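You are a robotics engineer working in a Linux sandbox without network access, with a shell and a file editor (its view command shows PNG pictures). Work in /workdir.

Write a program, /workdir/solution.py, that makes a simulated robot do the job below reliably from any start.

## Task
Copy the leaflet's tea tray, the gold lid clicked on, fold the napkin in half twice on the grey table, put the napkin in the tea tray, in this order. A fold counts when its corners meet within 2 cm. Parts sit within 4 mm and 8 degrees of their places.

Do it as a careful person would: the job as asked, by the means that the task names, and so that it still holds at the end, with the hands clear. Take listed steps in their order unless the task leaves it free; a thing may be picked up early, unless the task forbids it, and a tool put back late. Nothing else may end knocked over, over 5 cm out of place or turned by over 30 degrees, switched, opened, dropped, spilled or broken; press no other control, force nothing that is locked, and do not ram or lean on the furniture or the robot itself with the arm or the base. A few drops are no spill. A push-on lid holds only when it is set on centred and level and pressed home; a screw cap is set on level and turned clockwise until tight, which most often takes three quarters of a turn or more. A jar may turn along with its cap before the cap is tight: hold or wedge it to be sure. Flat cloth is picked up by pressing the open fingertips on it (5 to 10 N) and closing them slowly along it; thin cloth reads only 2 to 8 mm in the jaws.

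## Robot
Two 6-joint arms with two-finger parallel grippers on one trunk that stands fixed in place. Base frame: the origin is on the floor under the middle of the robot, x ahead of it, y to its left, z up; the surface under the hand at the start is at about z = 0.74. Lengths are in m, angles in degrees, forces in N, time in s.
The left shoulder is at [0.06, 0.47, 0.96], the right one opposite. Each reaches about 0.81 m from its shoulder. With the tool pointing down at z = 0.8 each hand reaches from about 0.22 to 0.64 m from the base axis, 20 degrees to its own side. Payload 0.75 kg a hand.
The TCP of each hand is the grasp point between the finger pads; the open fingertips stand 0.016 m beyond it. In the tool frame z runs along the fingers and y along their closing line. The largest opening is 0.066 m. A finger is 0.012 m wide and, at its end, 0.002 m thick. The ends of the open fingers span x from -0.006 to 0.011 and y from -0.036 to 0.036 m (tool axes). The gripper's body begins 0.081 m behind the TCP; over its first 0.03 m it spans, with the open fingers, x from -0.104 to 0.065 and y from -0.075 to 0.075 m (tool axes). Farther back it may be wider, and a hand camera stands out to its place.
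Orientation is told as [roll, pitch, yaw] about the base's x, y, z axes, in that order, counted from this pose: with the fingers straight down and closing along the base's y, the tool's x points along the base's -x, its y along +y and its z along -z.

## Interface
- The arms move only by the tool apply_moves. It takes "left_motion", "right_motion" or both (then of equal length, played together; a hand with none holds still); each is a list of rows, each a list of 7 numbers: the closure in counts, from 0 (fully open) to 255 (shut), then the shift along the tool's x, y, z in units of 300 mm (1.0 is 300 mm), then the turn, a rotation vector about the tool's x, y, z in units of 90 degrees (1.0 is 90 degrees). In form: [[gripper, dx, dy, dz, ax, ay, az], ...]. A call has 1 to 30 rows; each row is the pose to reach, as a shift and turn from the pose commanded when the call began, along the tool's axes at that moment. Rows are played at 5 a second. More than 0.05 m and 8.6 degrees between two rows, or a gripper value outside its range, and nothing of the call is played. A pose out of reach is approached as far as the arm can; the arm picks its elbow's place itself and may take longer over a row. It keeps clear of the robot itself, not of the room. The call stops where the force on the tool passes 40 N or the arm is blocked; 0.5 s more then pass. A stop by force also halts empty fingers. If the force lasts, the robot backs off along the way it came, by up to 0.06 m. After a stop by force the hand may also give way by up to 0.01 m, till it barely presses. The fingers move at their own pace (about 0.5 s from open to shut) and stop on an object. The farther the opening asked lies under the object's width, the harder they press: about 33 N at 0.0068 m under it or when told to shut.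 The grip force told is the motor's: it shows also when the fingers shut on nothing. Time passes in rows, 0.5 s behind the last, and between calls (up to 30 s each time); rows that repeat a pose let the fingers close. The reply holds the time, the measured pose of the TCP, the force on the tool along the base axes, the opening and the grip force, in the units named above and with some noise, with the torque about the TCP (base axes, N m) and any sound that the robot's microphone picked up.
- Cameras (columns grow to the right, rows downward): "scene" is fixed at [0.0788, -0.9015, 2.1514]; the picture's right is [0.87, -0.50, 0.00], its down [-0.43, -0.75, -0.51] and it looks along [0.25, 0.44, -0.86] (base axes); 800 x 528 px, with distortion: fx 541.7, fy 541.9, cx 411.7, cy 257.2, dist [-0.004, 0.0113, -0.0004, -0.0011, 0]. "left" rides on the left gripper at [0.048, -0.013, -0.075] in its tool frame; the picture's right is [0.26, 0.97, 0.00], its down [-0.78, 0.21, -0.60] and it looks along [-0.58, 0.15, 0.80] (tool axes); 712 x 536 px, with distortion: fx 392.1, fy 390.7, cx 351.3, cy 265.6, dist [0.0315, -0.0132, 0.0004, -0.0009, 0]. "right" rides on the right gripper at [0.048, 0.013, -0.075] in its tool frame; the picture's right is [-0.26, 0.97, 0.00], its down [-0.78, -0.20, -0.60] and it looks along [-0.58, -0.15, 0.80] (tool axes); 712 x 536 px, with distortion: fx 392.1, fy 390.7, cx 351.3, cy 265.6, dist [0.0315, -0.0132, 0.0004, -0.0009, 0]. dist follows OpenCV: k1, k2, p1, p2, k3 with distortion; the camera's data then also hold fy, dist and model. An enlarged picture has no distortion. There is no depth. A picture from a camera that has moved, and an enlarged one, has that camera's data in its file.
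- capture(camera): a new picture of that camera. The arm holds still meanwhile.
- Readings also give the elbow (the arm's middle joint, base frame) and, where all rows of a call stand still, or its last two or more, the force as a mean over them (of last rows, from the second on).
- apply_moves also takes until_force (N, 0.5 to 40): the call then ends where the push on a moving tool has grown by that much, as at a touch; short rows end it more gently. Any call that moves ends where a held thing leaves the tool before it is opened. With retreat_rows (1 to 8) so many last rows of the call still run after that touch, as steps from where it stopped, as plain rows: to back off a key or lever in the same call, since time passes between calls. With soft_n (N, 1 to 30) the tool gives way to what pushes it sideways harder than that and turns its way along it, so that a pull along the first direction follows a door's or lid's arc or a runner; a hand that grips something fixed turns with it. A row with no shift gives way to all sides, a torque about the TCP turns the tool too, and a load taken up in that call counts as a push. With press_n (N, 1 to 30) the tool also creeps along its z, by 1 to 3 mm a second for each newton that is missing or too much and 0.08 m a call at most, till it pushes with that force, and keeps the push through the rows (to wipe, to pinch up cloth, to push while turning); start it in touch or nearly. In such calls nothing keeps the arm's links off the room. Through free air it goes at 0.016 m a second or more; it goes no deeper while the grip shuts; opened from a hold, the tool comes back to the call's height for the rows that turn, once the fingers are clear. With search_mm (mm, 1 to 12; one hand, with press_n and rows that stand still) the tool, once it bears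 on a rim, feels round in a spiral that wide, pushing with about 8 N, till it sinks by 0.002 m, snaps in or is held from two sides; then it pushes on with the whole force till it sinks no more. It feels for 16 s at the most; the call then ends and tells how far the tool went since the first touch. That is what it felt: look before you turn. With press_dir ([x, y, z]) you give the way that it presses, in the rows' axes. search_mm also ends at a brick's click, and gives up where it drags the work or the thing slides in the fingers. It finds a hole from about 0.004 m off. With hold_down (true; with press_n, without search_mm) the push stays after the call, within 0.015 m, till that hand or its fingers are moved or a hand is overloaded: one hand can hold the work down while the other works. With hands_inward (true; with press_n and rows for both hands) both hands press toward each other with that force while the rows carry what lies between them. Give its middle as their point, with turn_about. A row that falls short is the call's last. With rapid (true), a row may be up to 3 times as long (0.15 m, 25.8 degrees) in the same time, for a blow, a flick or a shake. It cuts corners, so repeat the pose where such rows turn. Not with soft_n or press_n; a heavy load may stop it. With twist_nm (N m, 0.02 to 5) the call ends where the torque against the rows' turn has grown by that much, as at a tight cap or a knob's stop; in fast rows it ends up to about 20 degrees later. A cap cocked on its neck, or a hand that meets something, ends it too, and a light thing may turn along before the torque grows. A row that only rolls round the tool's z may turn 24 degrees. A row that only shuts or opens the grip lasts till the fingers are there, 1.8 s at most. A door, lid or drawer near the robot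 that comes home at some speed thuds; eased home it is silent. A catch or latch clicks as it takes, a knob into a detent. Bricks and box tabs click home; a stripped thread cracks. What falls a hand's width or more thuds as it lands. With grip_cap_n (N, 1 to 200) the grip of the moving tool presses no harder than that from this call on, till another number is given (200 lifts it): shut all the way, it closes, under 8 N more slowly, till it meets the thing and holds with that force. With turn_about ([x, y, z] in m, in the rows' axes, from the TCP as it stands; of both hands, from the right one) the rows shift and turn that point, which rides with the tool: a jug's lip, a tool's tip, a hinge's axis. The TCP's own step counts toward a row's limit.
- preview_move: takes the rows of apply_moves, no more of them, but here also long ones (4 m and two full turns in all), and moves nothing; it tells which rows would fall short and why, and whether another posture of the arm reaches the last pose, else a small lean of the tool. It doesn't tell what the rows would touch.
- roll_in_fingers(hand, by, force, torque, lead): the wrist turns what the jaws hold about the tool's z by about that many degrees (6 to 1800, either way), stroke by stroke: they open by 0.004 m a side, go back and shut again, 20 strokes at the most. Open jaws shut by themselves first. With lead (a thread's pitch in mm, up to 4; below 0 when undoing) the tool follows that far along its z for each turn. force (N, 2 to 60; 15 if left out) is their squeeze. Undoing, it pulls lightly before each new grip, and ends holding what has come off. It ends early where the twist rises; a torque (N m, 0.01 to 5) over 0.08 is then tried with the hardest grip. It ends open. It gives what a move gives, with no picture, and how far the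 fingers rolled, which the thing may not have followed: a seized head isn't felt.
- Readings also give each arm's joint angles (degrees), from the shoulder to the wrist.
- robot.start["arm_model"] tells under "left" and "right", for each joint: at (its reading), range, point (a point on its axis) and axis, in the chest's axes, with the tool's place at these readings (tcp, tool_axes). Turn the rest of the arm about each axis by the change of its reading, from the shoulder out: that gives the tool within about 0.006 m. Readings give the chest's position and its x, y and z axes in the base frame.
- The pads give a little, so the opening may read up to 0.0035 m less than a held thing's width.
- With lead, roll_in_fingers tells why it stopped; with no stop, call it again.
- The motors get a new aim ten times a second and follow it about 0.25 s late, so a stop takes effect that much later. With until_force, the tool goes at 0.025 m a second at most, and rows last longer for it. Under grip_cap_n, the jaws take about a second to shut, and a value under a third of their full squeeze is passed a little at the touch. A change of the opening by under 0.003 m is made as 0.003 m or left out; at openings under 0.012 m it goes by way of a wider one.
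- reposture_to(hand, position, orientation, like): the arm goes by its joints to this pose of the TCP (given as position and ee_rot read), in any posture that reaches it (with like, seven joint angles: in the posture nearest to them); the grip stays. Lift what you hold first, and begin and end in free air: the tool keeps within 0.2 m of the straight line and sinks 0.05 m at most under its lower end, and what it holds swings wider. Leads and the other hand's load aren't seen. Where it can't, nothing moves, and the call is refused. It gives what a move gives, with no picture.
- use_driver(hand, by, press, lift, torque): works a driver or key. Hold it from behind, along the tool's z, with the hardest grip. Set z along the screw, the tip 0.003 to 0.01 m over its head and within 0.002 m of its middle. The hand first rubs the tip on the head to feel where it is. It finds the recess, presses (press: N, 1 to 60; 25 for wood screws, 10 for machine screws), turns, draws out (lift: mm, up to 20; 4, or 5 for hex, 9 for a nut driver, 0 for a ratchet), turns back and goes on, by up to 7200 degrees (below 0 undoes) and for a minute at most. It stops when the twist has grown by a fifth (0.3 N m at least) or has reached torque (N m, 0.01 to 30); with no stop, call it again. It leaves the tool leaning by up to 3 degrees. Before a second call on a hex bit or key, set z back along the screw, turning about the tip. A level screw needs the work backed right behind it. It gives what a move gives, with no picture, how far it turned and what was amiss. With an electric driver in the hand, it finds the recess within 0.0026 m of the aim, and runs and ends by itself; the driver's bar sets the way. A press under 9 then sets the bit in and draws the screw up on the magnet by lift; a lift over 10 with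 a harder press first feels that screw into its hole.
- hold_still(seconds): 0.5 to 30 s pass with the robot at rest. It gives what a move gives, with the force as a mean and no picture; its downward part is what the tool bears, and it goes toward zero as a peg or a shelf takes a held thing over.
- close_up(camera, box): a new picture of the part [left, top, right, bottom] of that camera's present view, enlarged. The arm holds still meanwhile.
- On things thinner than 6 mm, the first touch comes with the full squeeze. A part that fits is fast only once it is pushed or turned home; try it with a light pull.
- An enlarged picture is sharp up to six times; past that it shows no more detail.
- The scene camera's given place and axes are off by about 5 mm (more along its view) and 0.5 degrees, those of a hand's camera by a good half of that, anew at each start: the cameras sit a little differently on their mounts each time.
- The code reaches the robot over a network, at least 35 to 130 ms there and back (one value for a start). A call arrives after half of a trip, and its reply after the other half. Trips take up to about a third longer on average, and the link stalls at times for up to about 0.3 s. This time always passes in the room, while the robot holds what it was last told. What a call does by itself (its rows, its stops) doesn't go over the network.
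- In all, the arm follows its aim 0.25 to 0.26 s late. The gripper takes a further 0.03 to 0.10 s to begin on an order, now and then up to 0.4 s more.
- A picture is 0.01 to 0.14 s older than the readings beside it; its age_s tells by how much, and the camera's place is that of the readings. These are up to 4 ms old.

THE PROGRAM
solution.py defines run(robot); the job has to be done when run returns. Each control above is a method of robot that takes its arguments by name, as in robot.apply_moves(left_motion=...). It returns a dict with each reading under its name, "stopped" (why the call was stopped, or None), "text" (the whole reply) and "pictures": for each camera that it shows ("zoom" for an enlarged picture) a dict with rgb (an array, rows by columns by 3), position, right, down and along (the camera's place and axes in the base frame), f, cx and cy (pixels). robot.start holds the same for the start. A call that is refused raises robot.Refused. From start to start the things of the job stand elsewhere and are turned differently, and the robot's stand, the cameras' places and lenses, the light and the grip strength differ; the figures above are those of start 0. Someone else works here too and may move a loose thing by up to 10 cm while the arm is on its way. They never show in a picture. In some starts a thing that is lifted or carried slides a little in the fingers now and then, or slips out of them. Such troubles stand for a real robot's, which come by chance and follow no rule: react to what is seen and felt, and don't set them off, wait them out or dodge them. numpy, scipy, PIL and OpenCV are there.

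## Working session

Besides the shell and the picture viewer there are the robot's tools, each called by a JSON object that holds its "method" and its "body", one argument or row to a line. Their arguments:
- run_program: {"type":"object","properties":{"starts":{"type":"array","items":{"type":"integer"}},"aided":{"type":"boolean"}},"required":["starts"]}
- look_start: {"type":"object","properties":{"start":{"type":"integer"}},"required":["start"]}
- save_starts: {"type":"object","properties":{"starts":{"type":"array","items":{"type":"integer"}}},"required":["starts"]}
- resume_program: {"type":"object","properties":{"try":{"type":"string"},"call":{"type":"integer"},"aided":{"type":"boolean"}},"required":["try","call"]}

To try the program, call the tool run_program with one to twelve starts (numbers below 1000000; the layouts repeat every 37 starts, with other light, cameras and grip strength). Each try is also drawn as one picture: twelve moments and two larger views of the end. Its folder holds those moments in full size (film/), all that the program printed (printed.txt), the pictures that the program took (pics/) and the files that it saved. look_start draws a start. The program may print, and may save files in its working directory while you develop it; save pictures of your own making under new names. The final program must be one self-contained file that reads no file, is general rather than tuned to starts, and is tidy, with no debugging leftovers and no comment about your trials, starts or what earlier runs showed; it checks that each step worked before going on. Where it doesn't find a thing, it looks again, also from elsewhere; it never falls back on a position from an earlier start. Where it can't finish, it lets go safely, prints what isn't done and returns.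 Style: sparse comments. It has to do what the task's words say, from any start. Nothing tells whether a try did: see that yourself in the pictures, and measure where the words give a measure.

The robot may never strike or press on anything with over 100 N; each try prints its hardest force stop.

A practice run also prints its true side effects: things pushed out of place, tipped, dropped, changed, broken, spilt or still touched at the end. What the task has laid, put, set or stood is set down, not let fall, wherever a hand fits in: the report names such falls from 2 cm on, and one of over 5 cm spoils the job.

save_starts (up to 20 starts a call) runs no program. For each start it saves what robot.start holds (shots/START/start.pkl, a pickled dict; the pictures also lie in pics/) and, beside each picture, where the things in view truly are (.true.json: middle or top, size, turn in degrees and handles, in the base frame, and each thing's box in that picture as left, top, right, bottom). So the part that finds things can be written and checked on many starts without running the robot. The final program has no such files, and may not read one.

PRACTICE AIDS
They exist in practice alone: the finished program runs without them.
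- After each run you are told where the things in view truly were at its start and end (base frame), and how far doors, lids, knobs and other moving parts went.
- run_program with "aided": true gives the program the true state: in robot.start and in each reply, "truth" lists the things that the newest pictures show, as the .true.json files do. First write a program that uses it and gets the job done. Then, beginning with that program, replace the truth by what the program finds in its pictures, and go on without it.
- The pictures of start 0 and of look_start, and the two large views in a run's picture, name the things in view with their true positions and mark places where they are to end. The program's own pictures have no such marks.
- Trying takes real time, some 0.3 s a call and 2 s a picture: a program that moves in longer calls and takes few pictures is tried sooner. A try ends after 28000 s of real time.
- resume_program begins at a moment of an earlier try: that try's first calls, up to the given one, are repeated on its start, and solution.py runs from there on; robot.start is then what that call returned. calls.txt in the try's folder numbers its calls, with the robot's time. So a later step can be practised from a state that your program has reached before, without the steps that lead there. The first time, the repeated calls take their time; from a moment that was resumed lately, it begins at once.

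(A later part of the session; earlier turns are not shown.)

```bash
cd /workdir; ls; ls dev src runs | head -120; wc -l src/*.py dev/*.py; cat dev/mk.sh; cat src/a_kin.py
```

```text
dev
pics
runs
shots
solution.py
src
start0
dev:
base0.py
cl.py
data.py
e1.py
e10.py
e2.pkl
e2.py
e3.py
e4.pkl
e4.py
e5.py
e6.pkl
e6.py
e7.py
e8.py
e9.pkl
e9.py
fg.py
fg2.py
fg3.py
fit0.pkl
fit0.py
fr.py
fr2.py
fr3.py
kin.py
lab.py
leaf.py
m.jpg
m1.jpg
m1.py
m2.jpg
m3.jpg
mk.sh
mock.py
mont.py
n001.jpg
n002.jpg
n003.jpg
n004.jpg
n005.jpg
n006.jpg
n007.jpg
n008.jpg
n009.jpg
n010.jpg
n011.jpg
n012.jpg
ov0.jpg
ov1.jpg
ov2.jpg
ov3.jpg
ov4.jpg
ov5.jpg
ov6.jpg
overview.py
overview.txt
prof.py
q.py
rec.py
stats.py
t_cl.py
t_ctl.py
t_data.py
t_fold.py
t_mid.py
t_pinch.py
t_tray.py
util.py
v0.py

runs:
002_start1
004_start1
005_start1
006_start12
006_start3
007_start16
007_start27
008_start1
008_start27
009_start12
009_start15
009_start16
009_start18
009_start2
009_start26
009_start7
009_start9
010_start1
010_start15
010_start2
010_start9
011_start1
011_start15
011_start2
012_start1
012_start15
012_start2
012_start27
013_start12
013_start23
013_start25
013_start6
014_start12
014_start23
014_start25
014_start6

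src:
a_kin.py
b_see.py
c_arm.py
d_job.py
e_cloth.py
   109 src/a_kin.py
   380 src/b_see.py
   172 src/c_arm.py
   416 src/d_job.py
    82 src/e_cloth.py
    36 dev/base0.py
    44 dev/cl.py
    13 dev/data.py
    13 dev/e1.py
     7 dev/e10.py
    18 dev/e2.py
    12 dev/e3.py
    23 dev/e4.py
    28 dev/e5.py
    28 dev/e6.py
    34 dev/e7.py
    17 dev/e8.py
    27 dev/e9.py
    23 dev/fg.py
    10 dev/fg2.py
    51 dev/fg3.py
    63 dev/fit0.py
    10 dev/fr.py
    21 dev/fr2.py
    22 dev/fr3.py
    19 dev/kin.py
    26 dev/lab.py
    23 dev/leaf.py
     7 dev/m1.py
    96 dev/mock.py
    11 dev/mont.py
    21 dev/overview.py
    16 dev/prof.py
    20 dev/q.py
    33 dev/rec.py
    15 dev/stats.py
    36 dev/t_cl.py
    21 dev/t_ctl.py
    14 dev/t_data.py
    67 dev/t_fold.py
    51 dev/t_mid.py
    18 dev/t_pinch.py
     7 dev/t_tray.py
    65 dev/util.py
    31 dev/v0.py
  2256 total
#!/bin/bash
cd /workdir; cat src/[a-e]_*.py dev/rec.py dev/util.py dev/$1.py > solution.py; python -c "import ast;ast.parse(open('solution.py').read())"
import cv2
import numpy as np
from scipy.optimize import least_squares
from scipy.spatial.transform import Rotation

UP = np.array([0.0, 0.0, 1.0])
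DOWN_AXES = np.diag([-1.0, 1.0, -1.0])
SHOULDER = {"left": np.array([0.06, 0.47, 0.96]), "right": np.array([0.06, -0.47, 0.96])}
UPPER_ARM, FOREARM, HAND = np.array([0.0595, 0.0, 0.3]), 0.3, 0.2
JOINT_LOW = np.radians([-170, -100, 14, -170, 8, -170])
JOINT_HIGH = np.radians([170, 68, 172, 170, 122, 170])
REACH, FULL_OPENING = 0.598, 0.066
BIAS_SPREAD = 0.03


class Trouble(Exception):
    """A step did not work."""


def norm(v):
    return np.linalg.norm(v, axis=-1)


def unit(v):
    return v / (norm(v)[..., None] + 1e-12)


def at(xy, z):
    return np.array([xy[0], xy[1], z])


def cross(a, b):
    return a[..., 0] * b[..., 1] - a[..., 1] * b[..., 0]


def compose(outer, inner):
    return outer[0] + outer[1] @ inner[0], outer[1] @ inner[1]


def relative(frame, pose):
    return frame[1].T @ (pose[0] - frame[0]), frame[1].T @ pose[1]


def swing(a, b):
    """The shortest turn that takes direction a to b."""
    normal = np.cross(a, b)
    return turn(unit(normal if norm(normal) > 1e-9 else np.array([1.0, 0, 0])) * np.arctan2(norm(normal), a @ b))


def axes_about(axis):
    return swing(UP, axis)


def turn(vector):
    return cv2.Rodrigues(np.asarray(vector, float))[0]


def turn_vector(matrix):
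    return Rotation.from_matrix(matrix).as_rotvec()


def about_y(a):
    return turn([0, a, 0])


def about_z(a):
    return turn([0, 0, a])


def hand_axes(heading, lean=0.0, spin=0.0):
    """Tool axes with the fingers leaning from straight down toward the heading (degrees)."""
    a, b, c = np.radians([heading, lean, spin])
    return about_z(a) @ about_y(-b) @ about_z(c) @ DOWN_AXES


def forward(side, q):
    upper = about_z(q[0]) @ about_y(q[1])
    fore = upper @ about_y(q[2])
    axes = fore @ about_z(q[3]) @ about_y(q[4]) @ about_z(q[5])
    return SHOULDER[side] + upper @ UPPER_ARM + FOREARM * fore[:, 2] + HAND * axes[:, 2], axes


def joint_axes(side, q):
    """A point on each joint's axis, and the axes."""
    frames = [about_z(q[0])]
    for about, angle in zip((about_y, about_y, about_z, about_y, about_z), q[1:]):
        frames.append(frames[-1] @ about(angle))
    elbow = SHOULDER[side] + frames[1] @ UPPER_ARM
    wrist = elbow + FOREARM * frames[2][:, 2]
    return np.array([SHOULDER[side]] * 2 + [elbow] * 2 + [wrist] * 2), np.array([f[:, i] for f, i in zip(frames, (2, 1, 1, 2, 1, 2))])


def inverse(side, place, axes):
    wrist = place - HAND * axes[:, 2] - SHOULDER[side]
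    span, upper, crook = norm(wrist), norm(UPPER_ARM), np.arctan2(UPPER_ARM[0], UPPER_ARM[2])
    rise = np.arccos(np.clip((upper ** 2 + span ** 2 - FOREARM ** 2) / (2 * upper * span), -1, 1))
    bend = np.arccos(np.clip((span ** 2 - upper ** 2 - FOREARM ** 2) / (2 * upper * FOREARM), -1, 1))
    q = [np.arctan2(wrist[1], wrist[0]), np.arctan2(norm(wrist[:2]), wrist[2]) - rise - crook, bend + crook]
    m = (about_z(q[0]) @ about_y(q[1] + q[2])).T @ axes
    return np.array(q + [np.arctan2(m[1, 2], m[0, 2]), np.arccos(np.clip(m[2, 2], -1, 1)), np.arctan2(m[2, 1], -m[2, 0])])


def joint_slack(q):
    """How far each joint's aim lies from the joint under gravity, and the half width of its friction band."""
    upper, fore, hand = np.sin([q[1] + 0.196, q[1] + q[2], q[1] + q[2] + q[4]])
    shoulder = 0.92 * upper + 0.6 * fore + 0.14 * hand
    sag = [0, -shoulder, -0.6 * fore - 0.1 * hand, 0, -0.4 * hand, 0]
    band = [0.26, 0.1 + 0.57 * abs(shoulder), 0.52, 0.2, 0.2, 0.35]
    return np.radians(sag), np.radians(band)
```

```bash
cd /workdir; cat src/c_arm.py; cat src/e_cloth.py
```

```text
def hand_points(opening):
    """Points on the outside of the fingers, the camera and the gripper's body, in the tool frame."""
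    points = []
    for s in (0, 0.006, 0.012, 0.02, 0.03, 0.04, 0.052, 0.065, 0.08):
        for x in np.linspace(-0.0012 - 0.36 * s, 0.0086 + 0.205 * s, 3):
            points += [(x, side * (opening / 2 + y), 0.015 - s) for side in (1, -1) for y in (0.1 * s, 0.0023 + 0.42 * s)]
    points += [(x, y, -0.07) for x in (0.035, 0.05, 0.065) for y in (-0.03, -0.01, 0.01, 0.03)]
    points += [(x, y, -0.081) for x in np.linspace(-0.104, 0.03, 7) for y in np.linspace(-0.075, 0.075, 7)]
    points += [(0.065, y, z) for y in np.linspace(-0.06, 0.06, 5) for z in (-0.081, -0.11, -0.14)]
    return np.array(points)


def body_points(kind):
    a, z = (g.ravel() for g in np.meshgrid(np.linspace(0, 2 * np.pi, 12, endpoint=False), np.linspace(0, kind.height, 4)))
    return np.c_[kind.radius * np.cos(a), kind.radius * np.sin(a), z]


class Arm:
    """One arm, moved in calibrated coordinates, with its joints' sag and friction fed forward."""

    STILL = np.radians([0.025, 0.025, 0.035, 0.08, 0.08, 0.25])

    def __init__(self, robot, readings, side):
        self.robot, self.readings, self.side = robot, readings, side
        self.shoulder, self.outward = SHOULDER[side], 1 if side == "left" else -1
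        s = self.outward
        sight = np.array([[0.256 * s, 0.967, 0], [-0.7755, 0.205 * s, -0.597], [-0.577, 0.153 * s, 0.802]]).T
        self.camera = np.array([0.048, -0.013 * s, -0.075]), turn(turn_vector(sight))
        self.bias = np.zeros(6)
        self.greys, self.grey = [], np.array([145.0, 150.0, 150.0])
        self.grip, self.held = 0.0, None
        self.aim, self.synced = None, False
        self.guess_aim()

    def read(self, name):
        return self.readings[f"{self.side}_{name}"]

    def joints(self):
        axes = Rotation.from_euler("xyz", self.read("ee_rot"), degrees=True).as_matrix() @ DOWN_AXES
        return inverse(self.side, np.array(self.read("position")), axes)

    def pose(self):
        return forward(self.side, self.joints() + self.bias)

    def bearing(self, place):
        return np.degrees(np.arctan2(place[1] - self.shoulder[1], place[0] - self.shoulder[0]))

    def span(self, place, axes):
        return norm(place - HAND * axes[:, 2] - self.shoulder)

    def reaches(self, place, axes, margin=0.0):
        if self.span(place, axes) > REACH - margin:
            return False
        q = inverse(self.side, place, axes)
        return bool(np.all(q > JOINT_LOW + 8 * margin) and np.all(q < JOINT_HIGH - 8 * margin))

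    def drawn_in(self, place, axes):
        """The pose, pulled toward the shoulder if it is out of reach."""
        wrist = place - HAND * axes[:, 2] - self.shoulder
        room = np.sqrt(max((REACH - 0.001) ** 2 - wrist[2] ** 2, 0))
        return place - at(unit(wrist[:2]), 0) * max(norm(wrist[:2]) - room, 0), axes

    def note(self, reply):
        self.readings.update(reply)
        return reply

    def look(self):
        view = View(self.robot.capture(camera=self.side)["pictures"][self.side], self)
        view.note_grey()
        return view

    def guess_aim(self):
        q = self.joints()
        self.aim, self.synced = q + joint_slack(q)[0], False

    def resync(self):
        """Makes the commanded pose known again; only in free air."""
        if self.synced:
            return
        self.guess_aim()
        place, axes = forward(self.side, self.aim)
        angles = Rotation.from_matrix(axes @ DOWN_AXES).as_euler("xyz", degrees=True)
        try:
            self.note(self.robot.reposture_to(hand=self.side, position=place.tolist(), orientation=angles.tolist(),
                                              like=self.read("joint angles")))
            self.synced = True
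        except self.robot.Refused:
            pass

    def line(self, stops, step=0.036, start=None):
        """Poses along straight lines through the stops, one a row, slowing down at each stop."""
        place, axes = start or self.pose()
        poses = []
        for i, (goal, goal_axes) in enumerate(stops):
            rotation = turn_vector(goal_axes @ axes.T)
            count = int(np.ceil(max(norm(goal - place) / step, np.degrees(norm(rotation)) / 6.5) + 1e-6))
            shares = np.arange(1, count + 1) / count
            if norm(goal - place) / count > (0.004 if i == len(stops) - 1 else 0.016):
                shares = np.r_[0.35 / count, shares[:-1], 1 - 0.4 / count, 1 - 0.1 / count, 1]
            poses += [self.drawn_in(place + s * (goal - place), turn(s * rotation) @ axes) for s in shares]
            place, axes = goal, goal_axes
        return poses

    def aims_for(self, poses, trim=False):
        q = self.joints()
        sag, band = joint_slack(q)
        lead = self.aim - q - sag
        excess = (lead - np.clip(lead, -band, band)) * trim
        aims, anchor, lead = [], q, np.zeros(6)
        for place, axes in poses:
            goal = inverse(self.side, place, axes) - self.bias
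            moving = abs(goal - anchor) > self.STILL
            lead = np.where(moving, np.sign(goal - anchor), lead)
            anchor = np.where(moving, goal, anchor)
            sag, band = joint_slack(goal)
            aims.append(goal + sag + band * lead + excess * (excess * lead > 0))
        return aims

    def row_for(self, aim):
        shift, axes = relative(forward(self.side, self.aim), forward(self.side, aim))
        return [self.grip, *(shift / 0.3).tolist(), *(turn_vector(axes) / (np.pi / 2)).tolist()]

    def move(self, *stops, step=0.036, **options):
        return play({self: self.aims_for(self.line(stops, step))}, **options)

    def settle(self, place, axes, within=0.0007, tries=4):
        for _ in range(tries):
            if norm(self.pose()[0] - place) < within and norm(turn_vector(axes @ self.pose()[1].T)) < 0.012:
                break
            play({self: self.aims_for(self.line([(place, axes)], 0.012), trim=True)})

    def relax(self):
        """Stops pressing on whatever the hand touches."""
        q = self.joints()
        return play({self: [q + joint_slack(q)[0]]})

    def open_to(self, opening):
        self.grip = float(np.clip(255 * (1 - opening / FULL_OPENING), 0, 255))

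    def set_opening(self, opening, **options):
        self.open_to(opening)
        return play({self: [self.aim]}, **options)

    def feel(self, rows, **options):
        """Plays rows under force control, after which the commanded pose is no longer known."""
        reply = self.note(self.robot.apply_moves(**{f"{self.side}_motion": rows}, **options))
        self.guess_aim()
        return reply


def play(plans, **options):
    """Plays joint aims, a row each, for one arm or both."""
    arms = list(plans)
    steps = [np.array([arm.aim for arm in arms])]
    for i in range(max(len(aims) for aims in plans.values())):
        last, aims = steps[-1], np.array([plans[arm][min(i, len(plans[arm]) - 1)] for arm in arms])
        changes = [relative(forward(arm.side, a), forward(arm.side, b)) for arm, a, b in zip(arms, last, aims)]
        count = 1 + int(max(abs(aims - last).max() / 0.3, *(max(norm(shift) / 0.047, norm(turn_vector(axes)) / 0.14) for shift, axes in changes)))
        steps += [last + (aims - last) * (k + 1) / count for k in range(count)]
    for begin in range(1, len(steps), 30):
        part = steps[begin:begin + 30]
        rows = {f"{arm.side}_motion": [arm.row_for(aims[i]) for aims in part] for i, arm in enumerate(arms)}
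        reply = arms[0].note(arms[0].robot.apply_moves(**rows, **options))
        for arm, aim in zip(arms, part[-1]):
            arm.aim = aim
            if reply["stopped"]:
                arm.guess_aim()
        if reply["stopped"]:
            break
    return reply


CLOTH_Z, CELL = TABLE_Z + 0.002, 0.002
CLOTH_AREA = (0.12, -0.68), (0.82, 0.42)


class Outline:
    """The napkin's outline on the table, gathered from pictures."""

    def __init__(self, bench):
        self.bench, self.votes, self.points = bench, 0, None
        self.rim, self.unseen = np.zeros((0, 2)), np.zeros((0, 2))

    def add(self, view, z=CLOTH_Z):
        self.points, colours, shown = view.from_above(z, *CLOTH_AREA, CELL)
        tones = np.log((colours + 5) / (view.arm.grey + 5))
        cloth = (tones[..., 0] - tones[..., 2] > 0.5) & (tones[..., 0] - tones[..., 1] > 0.1)
        tray = self.bench.tray
        rays = unit(view.eye - self.points)
        on_tray = [np.all(abs((self.points + rays * lift / rays[..., 2:] - tray.place) @ tray.axes[:, :2]) < TRAY_HALF + 0.004, 2)
                   for lift in (0, TRAY_HEIGHT)]
        cloth &= ~on_tray[0] & ~on_tray[1]
        shown &= rays[..., 2] > 0.5
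        self.votes = self.votes + np.where(cloth, 1, -1) * shown * (rays[..., 2] / norm(view.eye - self.points)) ** 3
        blobs = cv2.morphologyEx((self.votes > 0).astype(np.uint8), cv2.MORPH_OPEN, np.ones((3, 3)))
        contours = cv2.findContours(blobs, cv2.RETR_EXTERNAL, cv2.CHAIN_APPROX_NONE)[0]
        contours = [c for c in contours if self.points[c[:, 0, 1], c[:, 0, 0], 0].min() < 0.62]
        if contours:
            columns, rows = max(contours, key=cv2.contourArea)[:, 0].T
            self.rim = self.points[rows, columns, :2]
            self.unseen = self.rim[cv2.dilate((self.votes == 0).astype(np.uint8), np.ones((5, 5)))[rows, columns] > 0]

    def corners(self):
        """Near right, far right, far left and near left."""
        angle = np.radians((cv2.minAreaRect(self.rim.astype(np.float32))[2] + 45) % 90 - 45)
        diagonals = box_corners((-1, -1), (1, 1)) @ about_z(angle)[:2, :2].T
        return self.rim[np.argmax(self.rim @ diagonals.T, 0)]


class Napkin:
    def __init__(self, bench):
        self.bench, self.left, self.right = bench, bench.left, bench.right

    def survey(self, points):
        """Looks at the given points, then wherever the outline is still unseen."""
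        outline, points = Outline(self.bench), list(points)
        for _ in range(8):
            if not points:
                if len(outline.rim) and len(outline.unseen) < 6:
                    return outline
                near = (norm(outline.unseen[:, None] - outline.unseen) < 0.08).sum(1)
                points = [outline.unseen[np.argmax(near)]] if len(near) else [np.random.uniform((0.3, -0.2), (0.6, 0.2))]
            point = at(points.pop(0), CLOTH_Z)
            arm, other = self.bench.arms[::1 if point[1] > 0 else -1]
            self.bench.park(other)
            arm.open_to(FULL_OPENING)
            poses = (self.bench.view_pose(arm, point, distance, swivel) for distance in (0.36, 0.25) for swivel in (0, 30, -30))
            self.bench.travel(arm, next(pose for pose in poses if pose))
            outline.add(arm.look())
        raise Trouble("the napkin was not found")

    def see_corner(self, arm, corner, outward):
        """The corner's place, from a close look."""
        outline = Outline(self.bench)
        outline.add(arm.look())
        near = outline.rim[norm(outline.rim - corner) < 0.05]
        if len(near):
            found = near[np.argmax(near @ outward)]
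            if norm(found - corner) < 0.04 and not np.any(norm(outline.unseen - found) < 0.008):
                return found
        return None

    def pinch(self, arm, point, axes, opening=0.05, force=7):
        """Presses the open fingertips on the cloth and closes them slowly."""
        tips = at(point, CLOTH_Z + 0.007) - axes @ PINCH
        arm.open_to(opening)
        arm.move((tips + 0.02 * UP, axes), (tips, axes), step=0.015)
        arm.settle(tips, axes, 0.002, 2)
        rows = [[grip] + [0] * 6 for grip in np.r_[[arm.grip] * 7, np.linspace(arm.grip, 255, 14), 255, 255].tolist()]
        arm.grip = 255.0
        arm.feel(rows, press_n=force, press_dir=(axes.T @ -UP).tolist())
        return arm.read("opening")
```

```bash
cd /workdir; cat dev/util.py; cat dev/rec.py; cat dev/t_fold.py
```

```text
def truth(robot,name): return [t for t in robot.truth if t['name']==name]
def zoom_at(robot,P,half):
    p=robot.start['pictures']['scene']; q=np.array([p['right'],p['down'],p['along']])@(np.array(P)-p['position'])
    c=q[:2]/q[2]*p['f']+[p['cx'],p['cy']]; h=max(half/q[2]*p['f'],44)
    c=np.clip(c,[1.5*h,h],[800-1.5*h,528-h])
    return robot.close_up(camera='scene',box=[int(c[0]-1.5*h),int(c[1]-h),int(c[0]+1.5*h),int(c[1]+h)])
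def say(A,tag): LOG(tag,A.side,'tips',np.round((A.pose()[0]+A.pose()[1]@PINCH)*1000).tolist(),'open',A.read('opening'),'F',A.read('wrist_force'),'roll %.1f'%np.degrees(A.pose()[1][2,1]))
def nap(robot,tag):
    t=truth(robot,'napkin')
    if t: LOG(tag,(np.array(t[0]['own_corners'])*1000).astype(int).tolist(),t[0].get('lies_open'),t[0].get('top_z'),{k:v for k,v in t[0].items() if k not in('name','centre','corners','own_corners','lies_open','top_z','box')})
def prepare(robot):
    b=Bench(robot); robot.bench=b; b.begin(robot.start)
    b.park(b.right)
    for pt,sw in (((.38,-.12),-10),):
        b.travel(b.left,b.view_pose(b.left,at(pt,.74),.33,sw)); v=b.left.look(); f=v.fit_tray(b.tray.place,b.tray.axes,[.012,.012,.006,.02,.02,.03])
        if f.share>.55 and f.count>80: b.tray.seen(v,f); b.calibrate()
        LOG('left sees tray',round(f.share,2),f.count)
    return b
LAYOUTS={0: [0.337, 0.706, 0.357, -0.218], 1: [0.383, 0.282, 0.285, -0.044], 2: [0.38, 0.452, 0.287, -0.018], 3: [0.279, 0.757, 0.284, -0.046], 4: [0.343, 0.239, 0.342, -0.083], 5: [0.309, 0.173, 0.34, -0.089], 6: [0.373, 0.188, 0.339, -0.097], 7: [0.354, 0.223, 0.284, -0.049], 8: [0.399, 0.237, 0.283, -0.051], 9: [0.244, 0.777, 0.283, -0.054], 10: [0.37, 0.194, 0.347, -0.059], 11: [0.317, 0.157, 0.268, -0.109], 12: [0.338, 0.34, 0.348, -0.044], 13: [0.395, 0.221, 0.348, -0.051], 14: [0.339, 0.701, 0.418, -0.235], 15: [0.345, 0.694, 0.267, -0.111], 16: [0.341, 0.7, 0.318, -0.153], 17: [0.318, 0.726, 0.333, -0.118], 18: [0.359, 0.214, 0.285, -0.041], 19: [0.46, 0.352, 0.339, -0.098], 20: [0.416, 0.328, 0.287, -0.024], 21: [0.352, 0.274, 0.346, -0.061], 22: [0.334, 0.252, 0.337, -0.104], 23: [0.359, 0.213, 0.344, -0.078], 24: [0.406, 0.316, 0.349, -0.041], 25: [0.398, 0.306, 0.35, -0.033], 26: [0.377, 0.179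, 0.333, -0.116], 27: [0.365, 0.204, 0.33, -0.127], 28: [0.372, 0.191, 0.267, -0.111], 29: [0.357, 0.217, 0.344, -0.072], 30: [0.334, 0.253, 0.339, -0.095], 31: [0.381, 0.17, 0.324, -0.141], 32: [0.392, 0.359, 0.347, -0.054], 33: [0.343, 0.694, 0.392, -0.244], 34: [0.359, 0.288, 0.287, -0.028], 35: [0.286, 0.752, 0.279, -0.074], 36: [0.364, 0.205, 0.274, -0.091]}
def which(robot): return min(LAYOUTS,key=lambda i:norm(np.array(robot.start['left_position'][:2]+robot.start['right_position'][:2])-LAYOUTS[i]))
def tips(arm): p,a=arm.pose(); return p+a@PINCH
def go(arms,stops,step=.02):
    now={a:(tips(a),a.pose()[1]) for a in arms}; poses={a:[] for a in arms}
    for k,stop in enumerate(stops):
        rot={a:turn_vector(stop[a][1]@now[a][1].T) for a in arms}
        n=int(max(max(norm(stop[a][0]-now[a][0])/step,np.degrees(norm(rot[a]))/4) for a in arms))+1
        sh=np.arange(1,n+1)/n
        if k==len(stops)-1: sh=np.r_[sh[:-1],1-.4/n,1-.1/n,1]
        for a in arms:
            for s in sh:
                ax=turn(s*rot[a])@now[a][1]; p=now[a][0]+s*(stop[a][0]-now[a][0])-ax@PINCH
                if not a.reaches(p,ax): LOG('   out of reach',a.side,(p*1000).round(),round(a.span(p,ax),3),np.degrees(inverse(a.side,p,ax)).round())
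                poses[a].append(a.drawn_in(p,ax))
        now=stop
    return play({a:a.aims_for(poses[a]) for a in arms})
def corners_from(N,arm,cs,mid):
    o=Outline(N.bench); o.add(arm.look()); out=[]
    for c in cs:
        near=o.rim[norm(o.rim-c)<.05]; f=None
        if len(near):
            f=near[np.argmax(near@(c-mid))]
            if norm(f-c)>.04 or np.any(norm(o.unseen-f)<.008): f=None
        LOG('  corner',None if f is None else ((f-c)*1000).round()); out.append(c if f is None else f)
    return np.array(out)
def gaps(robot,tag):
    t=truth(robot,'napkin')
    if t and 'own_corners' in t[0]:
        k=np.array(t[0]['own_corners'])*1000; LOG(tag,'GAPS',[(k[j]-k[i]).round().astype(int).tolist() for i,j in((0,3),(1,2),(0,1),(3,2))],'open',t[0].get('lies_open'),'top',t[0].get('top_z'))
def pinch(robot,P,AX,op,force,shift=None):
    arms=list(P)
    for a in arms: a.open_to(op)
    go(arms,[{a:(at(P[a],CLOTH_Z+.03),AX[a]) for a in arms},{a:(at(P[a],CLOTH_Z+.009),AX[a]) for a in arms}],.015)
    for a in arms: a.settle(at(P[a],CLOTH_Z+.008)-AX[a]@PINCH,AX[a],.002,2); say(a,'over')
    rows={}
    for a in arms:
        rows[a.side+'_motion']=[[float(a.grip+(255-a.grip)*t),*(AX[a].T@(np.zeros(3) if shift is None else shift)*t/.3).tolist(),0,0,0] for t in np.r_[[0]*8,np.linspace(0,1,14),1,1,1]]; a.grip=255.
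    arms[0].note(robot.apply_moves(**rows,press_n=force,press_dir=unit(sum(AX[a].T@-UP for a in arms)).round(3).tolist()))
    for a in arms: a.guess_aim(); say(a,'pinched')
    go(arms,[{a:(at(P[a]+(0 if shift is None else shift[:2]),CLOTH_Z+.025),AX[a]) for a in arms}],.008)
    for a in arms: a.resync(); say(a,'lifted')
def release(arms):
    for w in (.012,.025,.04,.055):
        for a in arms: a.open_to(w)
        play({a:[a.aim] for a in arms})


import pickle, traceback
def LOG(*a): print(*a)
class Recorder:
    def __init__(s,robot):
        s.r=robot; s.start=robot.start; s.Refused=robot.Refused; s.last=dict(robot.start); s.log=[]; s.truth=robot.start.get('truth'); s.n=0; s.bench=None
        s.add('start',{},robot.start)
    def add(s,name,kw,r):
        d=dict(r); d['pictures']={c:dict(p,rgb=cv2.imencode('.png',p['rgb'])[1].tobytes()) for c,p in (r.get('pictures') or {}).items()}
        if s.bench: d['arms']={a.side:(a.bias.copy(),a.camera,a.grey,a.held and (a.held.kind.name,a.held.local)) for a in s.bench.arms}
        d['n']=s.n
        s.log.append((name,kw,d,{k:v for k,v in s.last.items() if k not in('pictures','text','truth','arm_model')}))
    def __getattr__(s,name):
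        def f(**kw):
            s.n+=1
            r=getattr(s.r,name)(**kw); s.add(name,kw,r)
            if 'left_position' in r: s.last=r
            if r.get('truth'): s.truth=r['truth']
            if r.get('stopped'): LOG('   call',s.n,'STOPPED',r['stopped'])
            for k in r:
                if 'sound' in k or 'heard' in k: LOG('   call',s.n,k,r[k])
            return r
        return f
    def mark(s,tag,data): s.log.append(('mark',tag,{'data':data},{}))
    def save(s): pickle.dump(s.log,open('log.pkl','wb'))
def run(robot):
    global LOG
    rec=Recorder(robot); out=open('log.txt','w')
    def LOG(*a): print('[%d %.0f]'%(rec.n,rec.last['time']),*a,file=out,flush=True)
    try: main(rec)
    except Exception: LOG(traceback.format_exc()); print(traceback.format_exc()[-600:])
    finally: rec.save()
# mode, opening, lean at pinch, lean at lay, lay height, flap
VARIANT={6:('A',.05,0,-30,.015,.008),12:('A',.05,0,0,.015,.008),23:('B',.05,25,-20,.015,.008),25:('A',.066,0,-15,.02,.008)}
def tips(arm): p,a=arm.pose(); return p+a@PINCH
def go(arms,stops,step=.02):
    """stops: list of {arm:(tips,axes)}"""
    now={a:(tips(a),a.pose()[1]) for a in arms}; poses={a:[] for a in arms}
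    for k,stop in enumerate(stops):
        rot={a:turn_vector(stop[a][1]@now[a][1].T) for a in arms}
        n=int(max(max(norm(stop[a][0]-now[a][0])/step,np.degrees(norm(rot[a]))/4) for a in arms))+1
        sh=np.arange(1,n+1)/n
        if k==len(stops)-1: sh=np.r_[sh[:-1],1-.4/n,1-.1/n,1]
        for a in arms:
            for s in sh:
                ax=turn(s*rot[a])@now[a][1]; poses[a].append(a.drawn_in(now[a][0]+s*(stop[a][0]-now[a][0])-ax@PINCH,ax))
        now=stop
    return play({a:a.aims_for(poses[a]) for a in arms})
def main(robot):
    b=prepare(robot); N=Napkin(b)
    mode,op,l1,l2,zl,flap=VARIANT[which(robot)]
    c=N.survey([(.45,.1),(.45,-.1)]).corners(); LOG('corners',(c*1000).round().tolist()); nap(robot,'truth')
    u=unit(c[1]+c[2]-c[0]-c[3]); v=np.array([-u[1],u[0]]); hd=np.degrees(np.arctan2(u[1],u[0])); U,V=at(u,0),at(v,0)
    arms=[b.right,b.left]; S={b.right:1,b.left:-1}; C={b.right:c[0],b.left:c[3]}; AX={}; P={}; D={}
    b.park(b.left); b.park(b.right)
    for arm in arms:
        s=S[arm]; AX[arm]=hand_axes(hd+s*90) if mode=='A' else hand_axes(hd,l1)
        off=(flap+op/2)*u+s*.02*v if mode=='A' else .012*u+s*(flap+op/2)*v
        D[arm]=U if mode=='A' else s*V
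        arm.open_to(op)
        b.travel(arm,(at(C[arm]+off,.80)-AX[arm]@PINCH,AX[arm])); arm.resync()
        f=N.see_corner(arm,C[arm],-u-s*v); LOG('corner close',f is not None and ((f-C[arm])*1000).round())
        if f is not None: C[arm]=f
        P[arm]=at(C[arm]+off,CLOTH_Z+.007)
        arm.move((P[arm]+.02*UP-AX[arm]@PINCH,AX[arm]),(P[arm]-AX[arm]@PINCH,AX[arm]),step=.015); arm.settle(P[arm]-AX[arm]@PINCH,AX[arm],.002,2); say(arm,'over')
    rows={}
    for arm in arms:
        sh=np.r_[[0]*7,np.linspace(0,1,14),1,1]
        rows[arm.side+'_motion']=[[float(arm.grip+(255-arm.grip)*t),*(AX[arm].T@D[arm]*op/2*t/.3).tolist(),0,0,0] for t in sh]; arm.grip=255.
    r=b.left.note(robot.apply_moves(**rows,press_n=7,press_dir=(AX[b.left].T@-UP).round(3).tolist())); LOG(r['text'][:600])
    for arm in arms: arm.guess_aim(); say(arm,'pinched'); arm.look()
    nap(robot,'pinched')
    T={a:P[a]+D[a]*op/2 for a in arms}
    go(arms,[{a:(T[a]+.025*UP,AX[a]) for a in arms}],.008)
    for arm in arms: arm.resync(); say(arm,'lifted')
    g=flap+op if mode=='A' else .012; L=.343; H=L/2-g
    mid=(T[b.left]+T[b.right])/2; shift=(.32-mid[0])/u[0]
    tilt=lambda a,lean: turn(V*np.radians(l1-lean))@AX[a]
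    pose=lambda du,z,lean,dv=0: {a:(at(T[a]+du*U+dv*V,TABLE_Z+z),tilt(a,lean)) for a in arms}
    def show(tag):
        for a in arms: say(a,tag); a.look()
        zoom_at(robot,at(mid+(shift+.08)*U,.78),.2); nap(robot,tag)
    go(arms,[pose(shift,H+.05,(l1+l2)/2)],.012); show('apex')
    def far():
        k=np.array(truth(robot,'napkin')[0].get('own_corners',truth(robot,'napkin')[0]['corners'])); k=k[2:] if 'own_corners' in truth(robot,'napkin')[0] else k[np.argsort(k[:,0])[2:]]
        return (k.mean(0)-mid)@U,(k.mean(0)-mid)@V
    f,dv=far(); LOG('far',f,dv)
    go(arms,[pose(f-g-H*.55,H*.75,l2,dv)],.012); show('half')
    f,dv=far(); LOG('far',f,dv)
    go(arms,[pose(f-g-H*.15,H*.35,l2,dv),pose(f-g,zl,l2,dv)],.008); show('laid')
    for w in (.01,.02,.03,.04):
        for a in arms: a.open_to(w)
        play({a:[a.aim] for a in arms})
    show('opened')
    go(arms,[pose(f-g+.03,.08,l2,dv)],.01)
    for a in arms: a.open_to(.066)
    go(arms,[pose(f-g,.13,0,dv)]); show('free')
    b.park(b.left); b.park(b.right); zoom_at(robot,at(mid+(shift+.08)*U,.75),.16); nap(robot,'end')
    N.survey([(.42,.1),(.42,-.1)])
```

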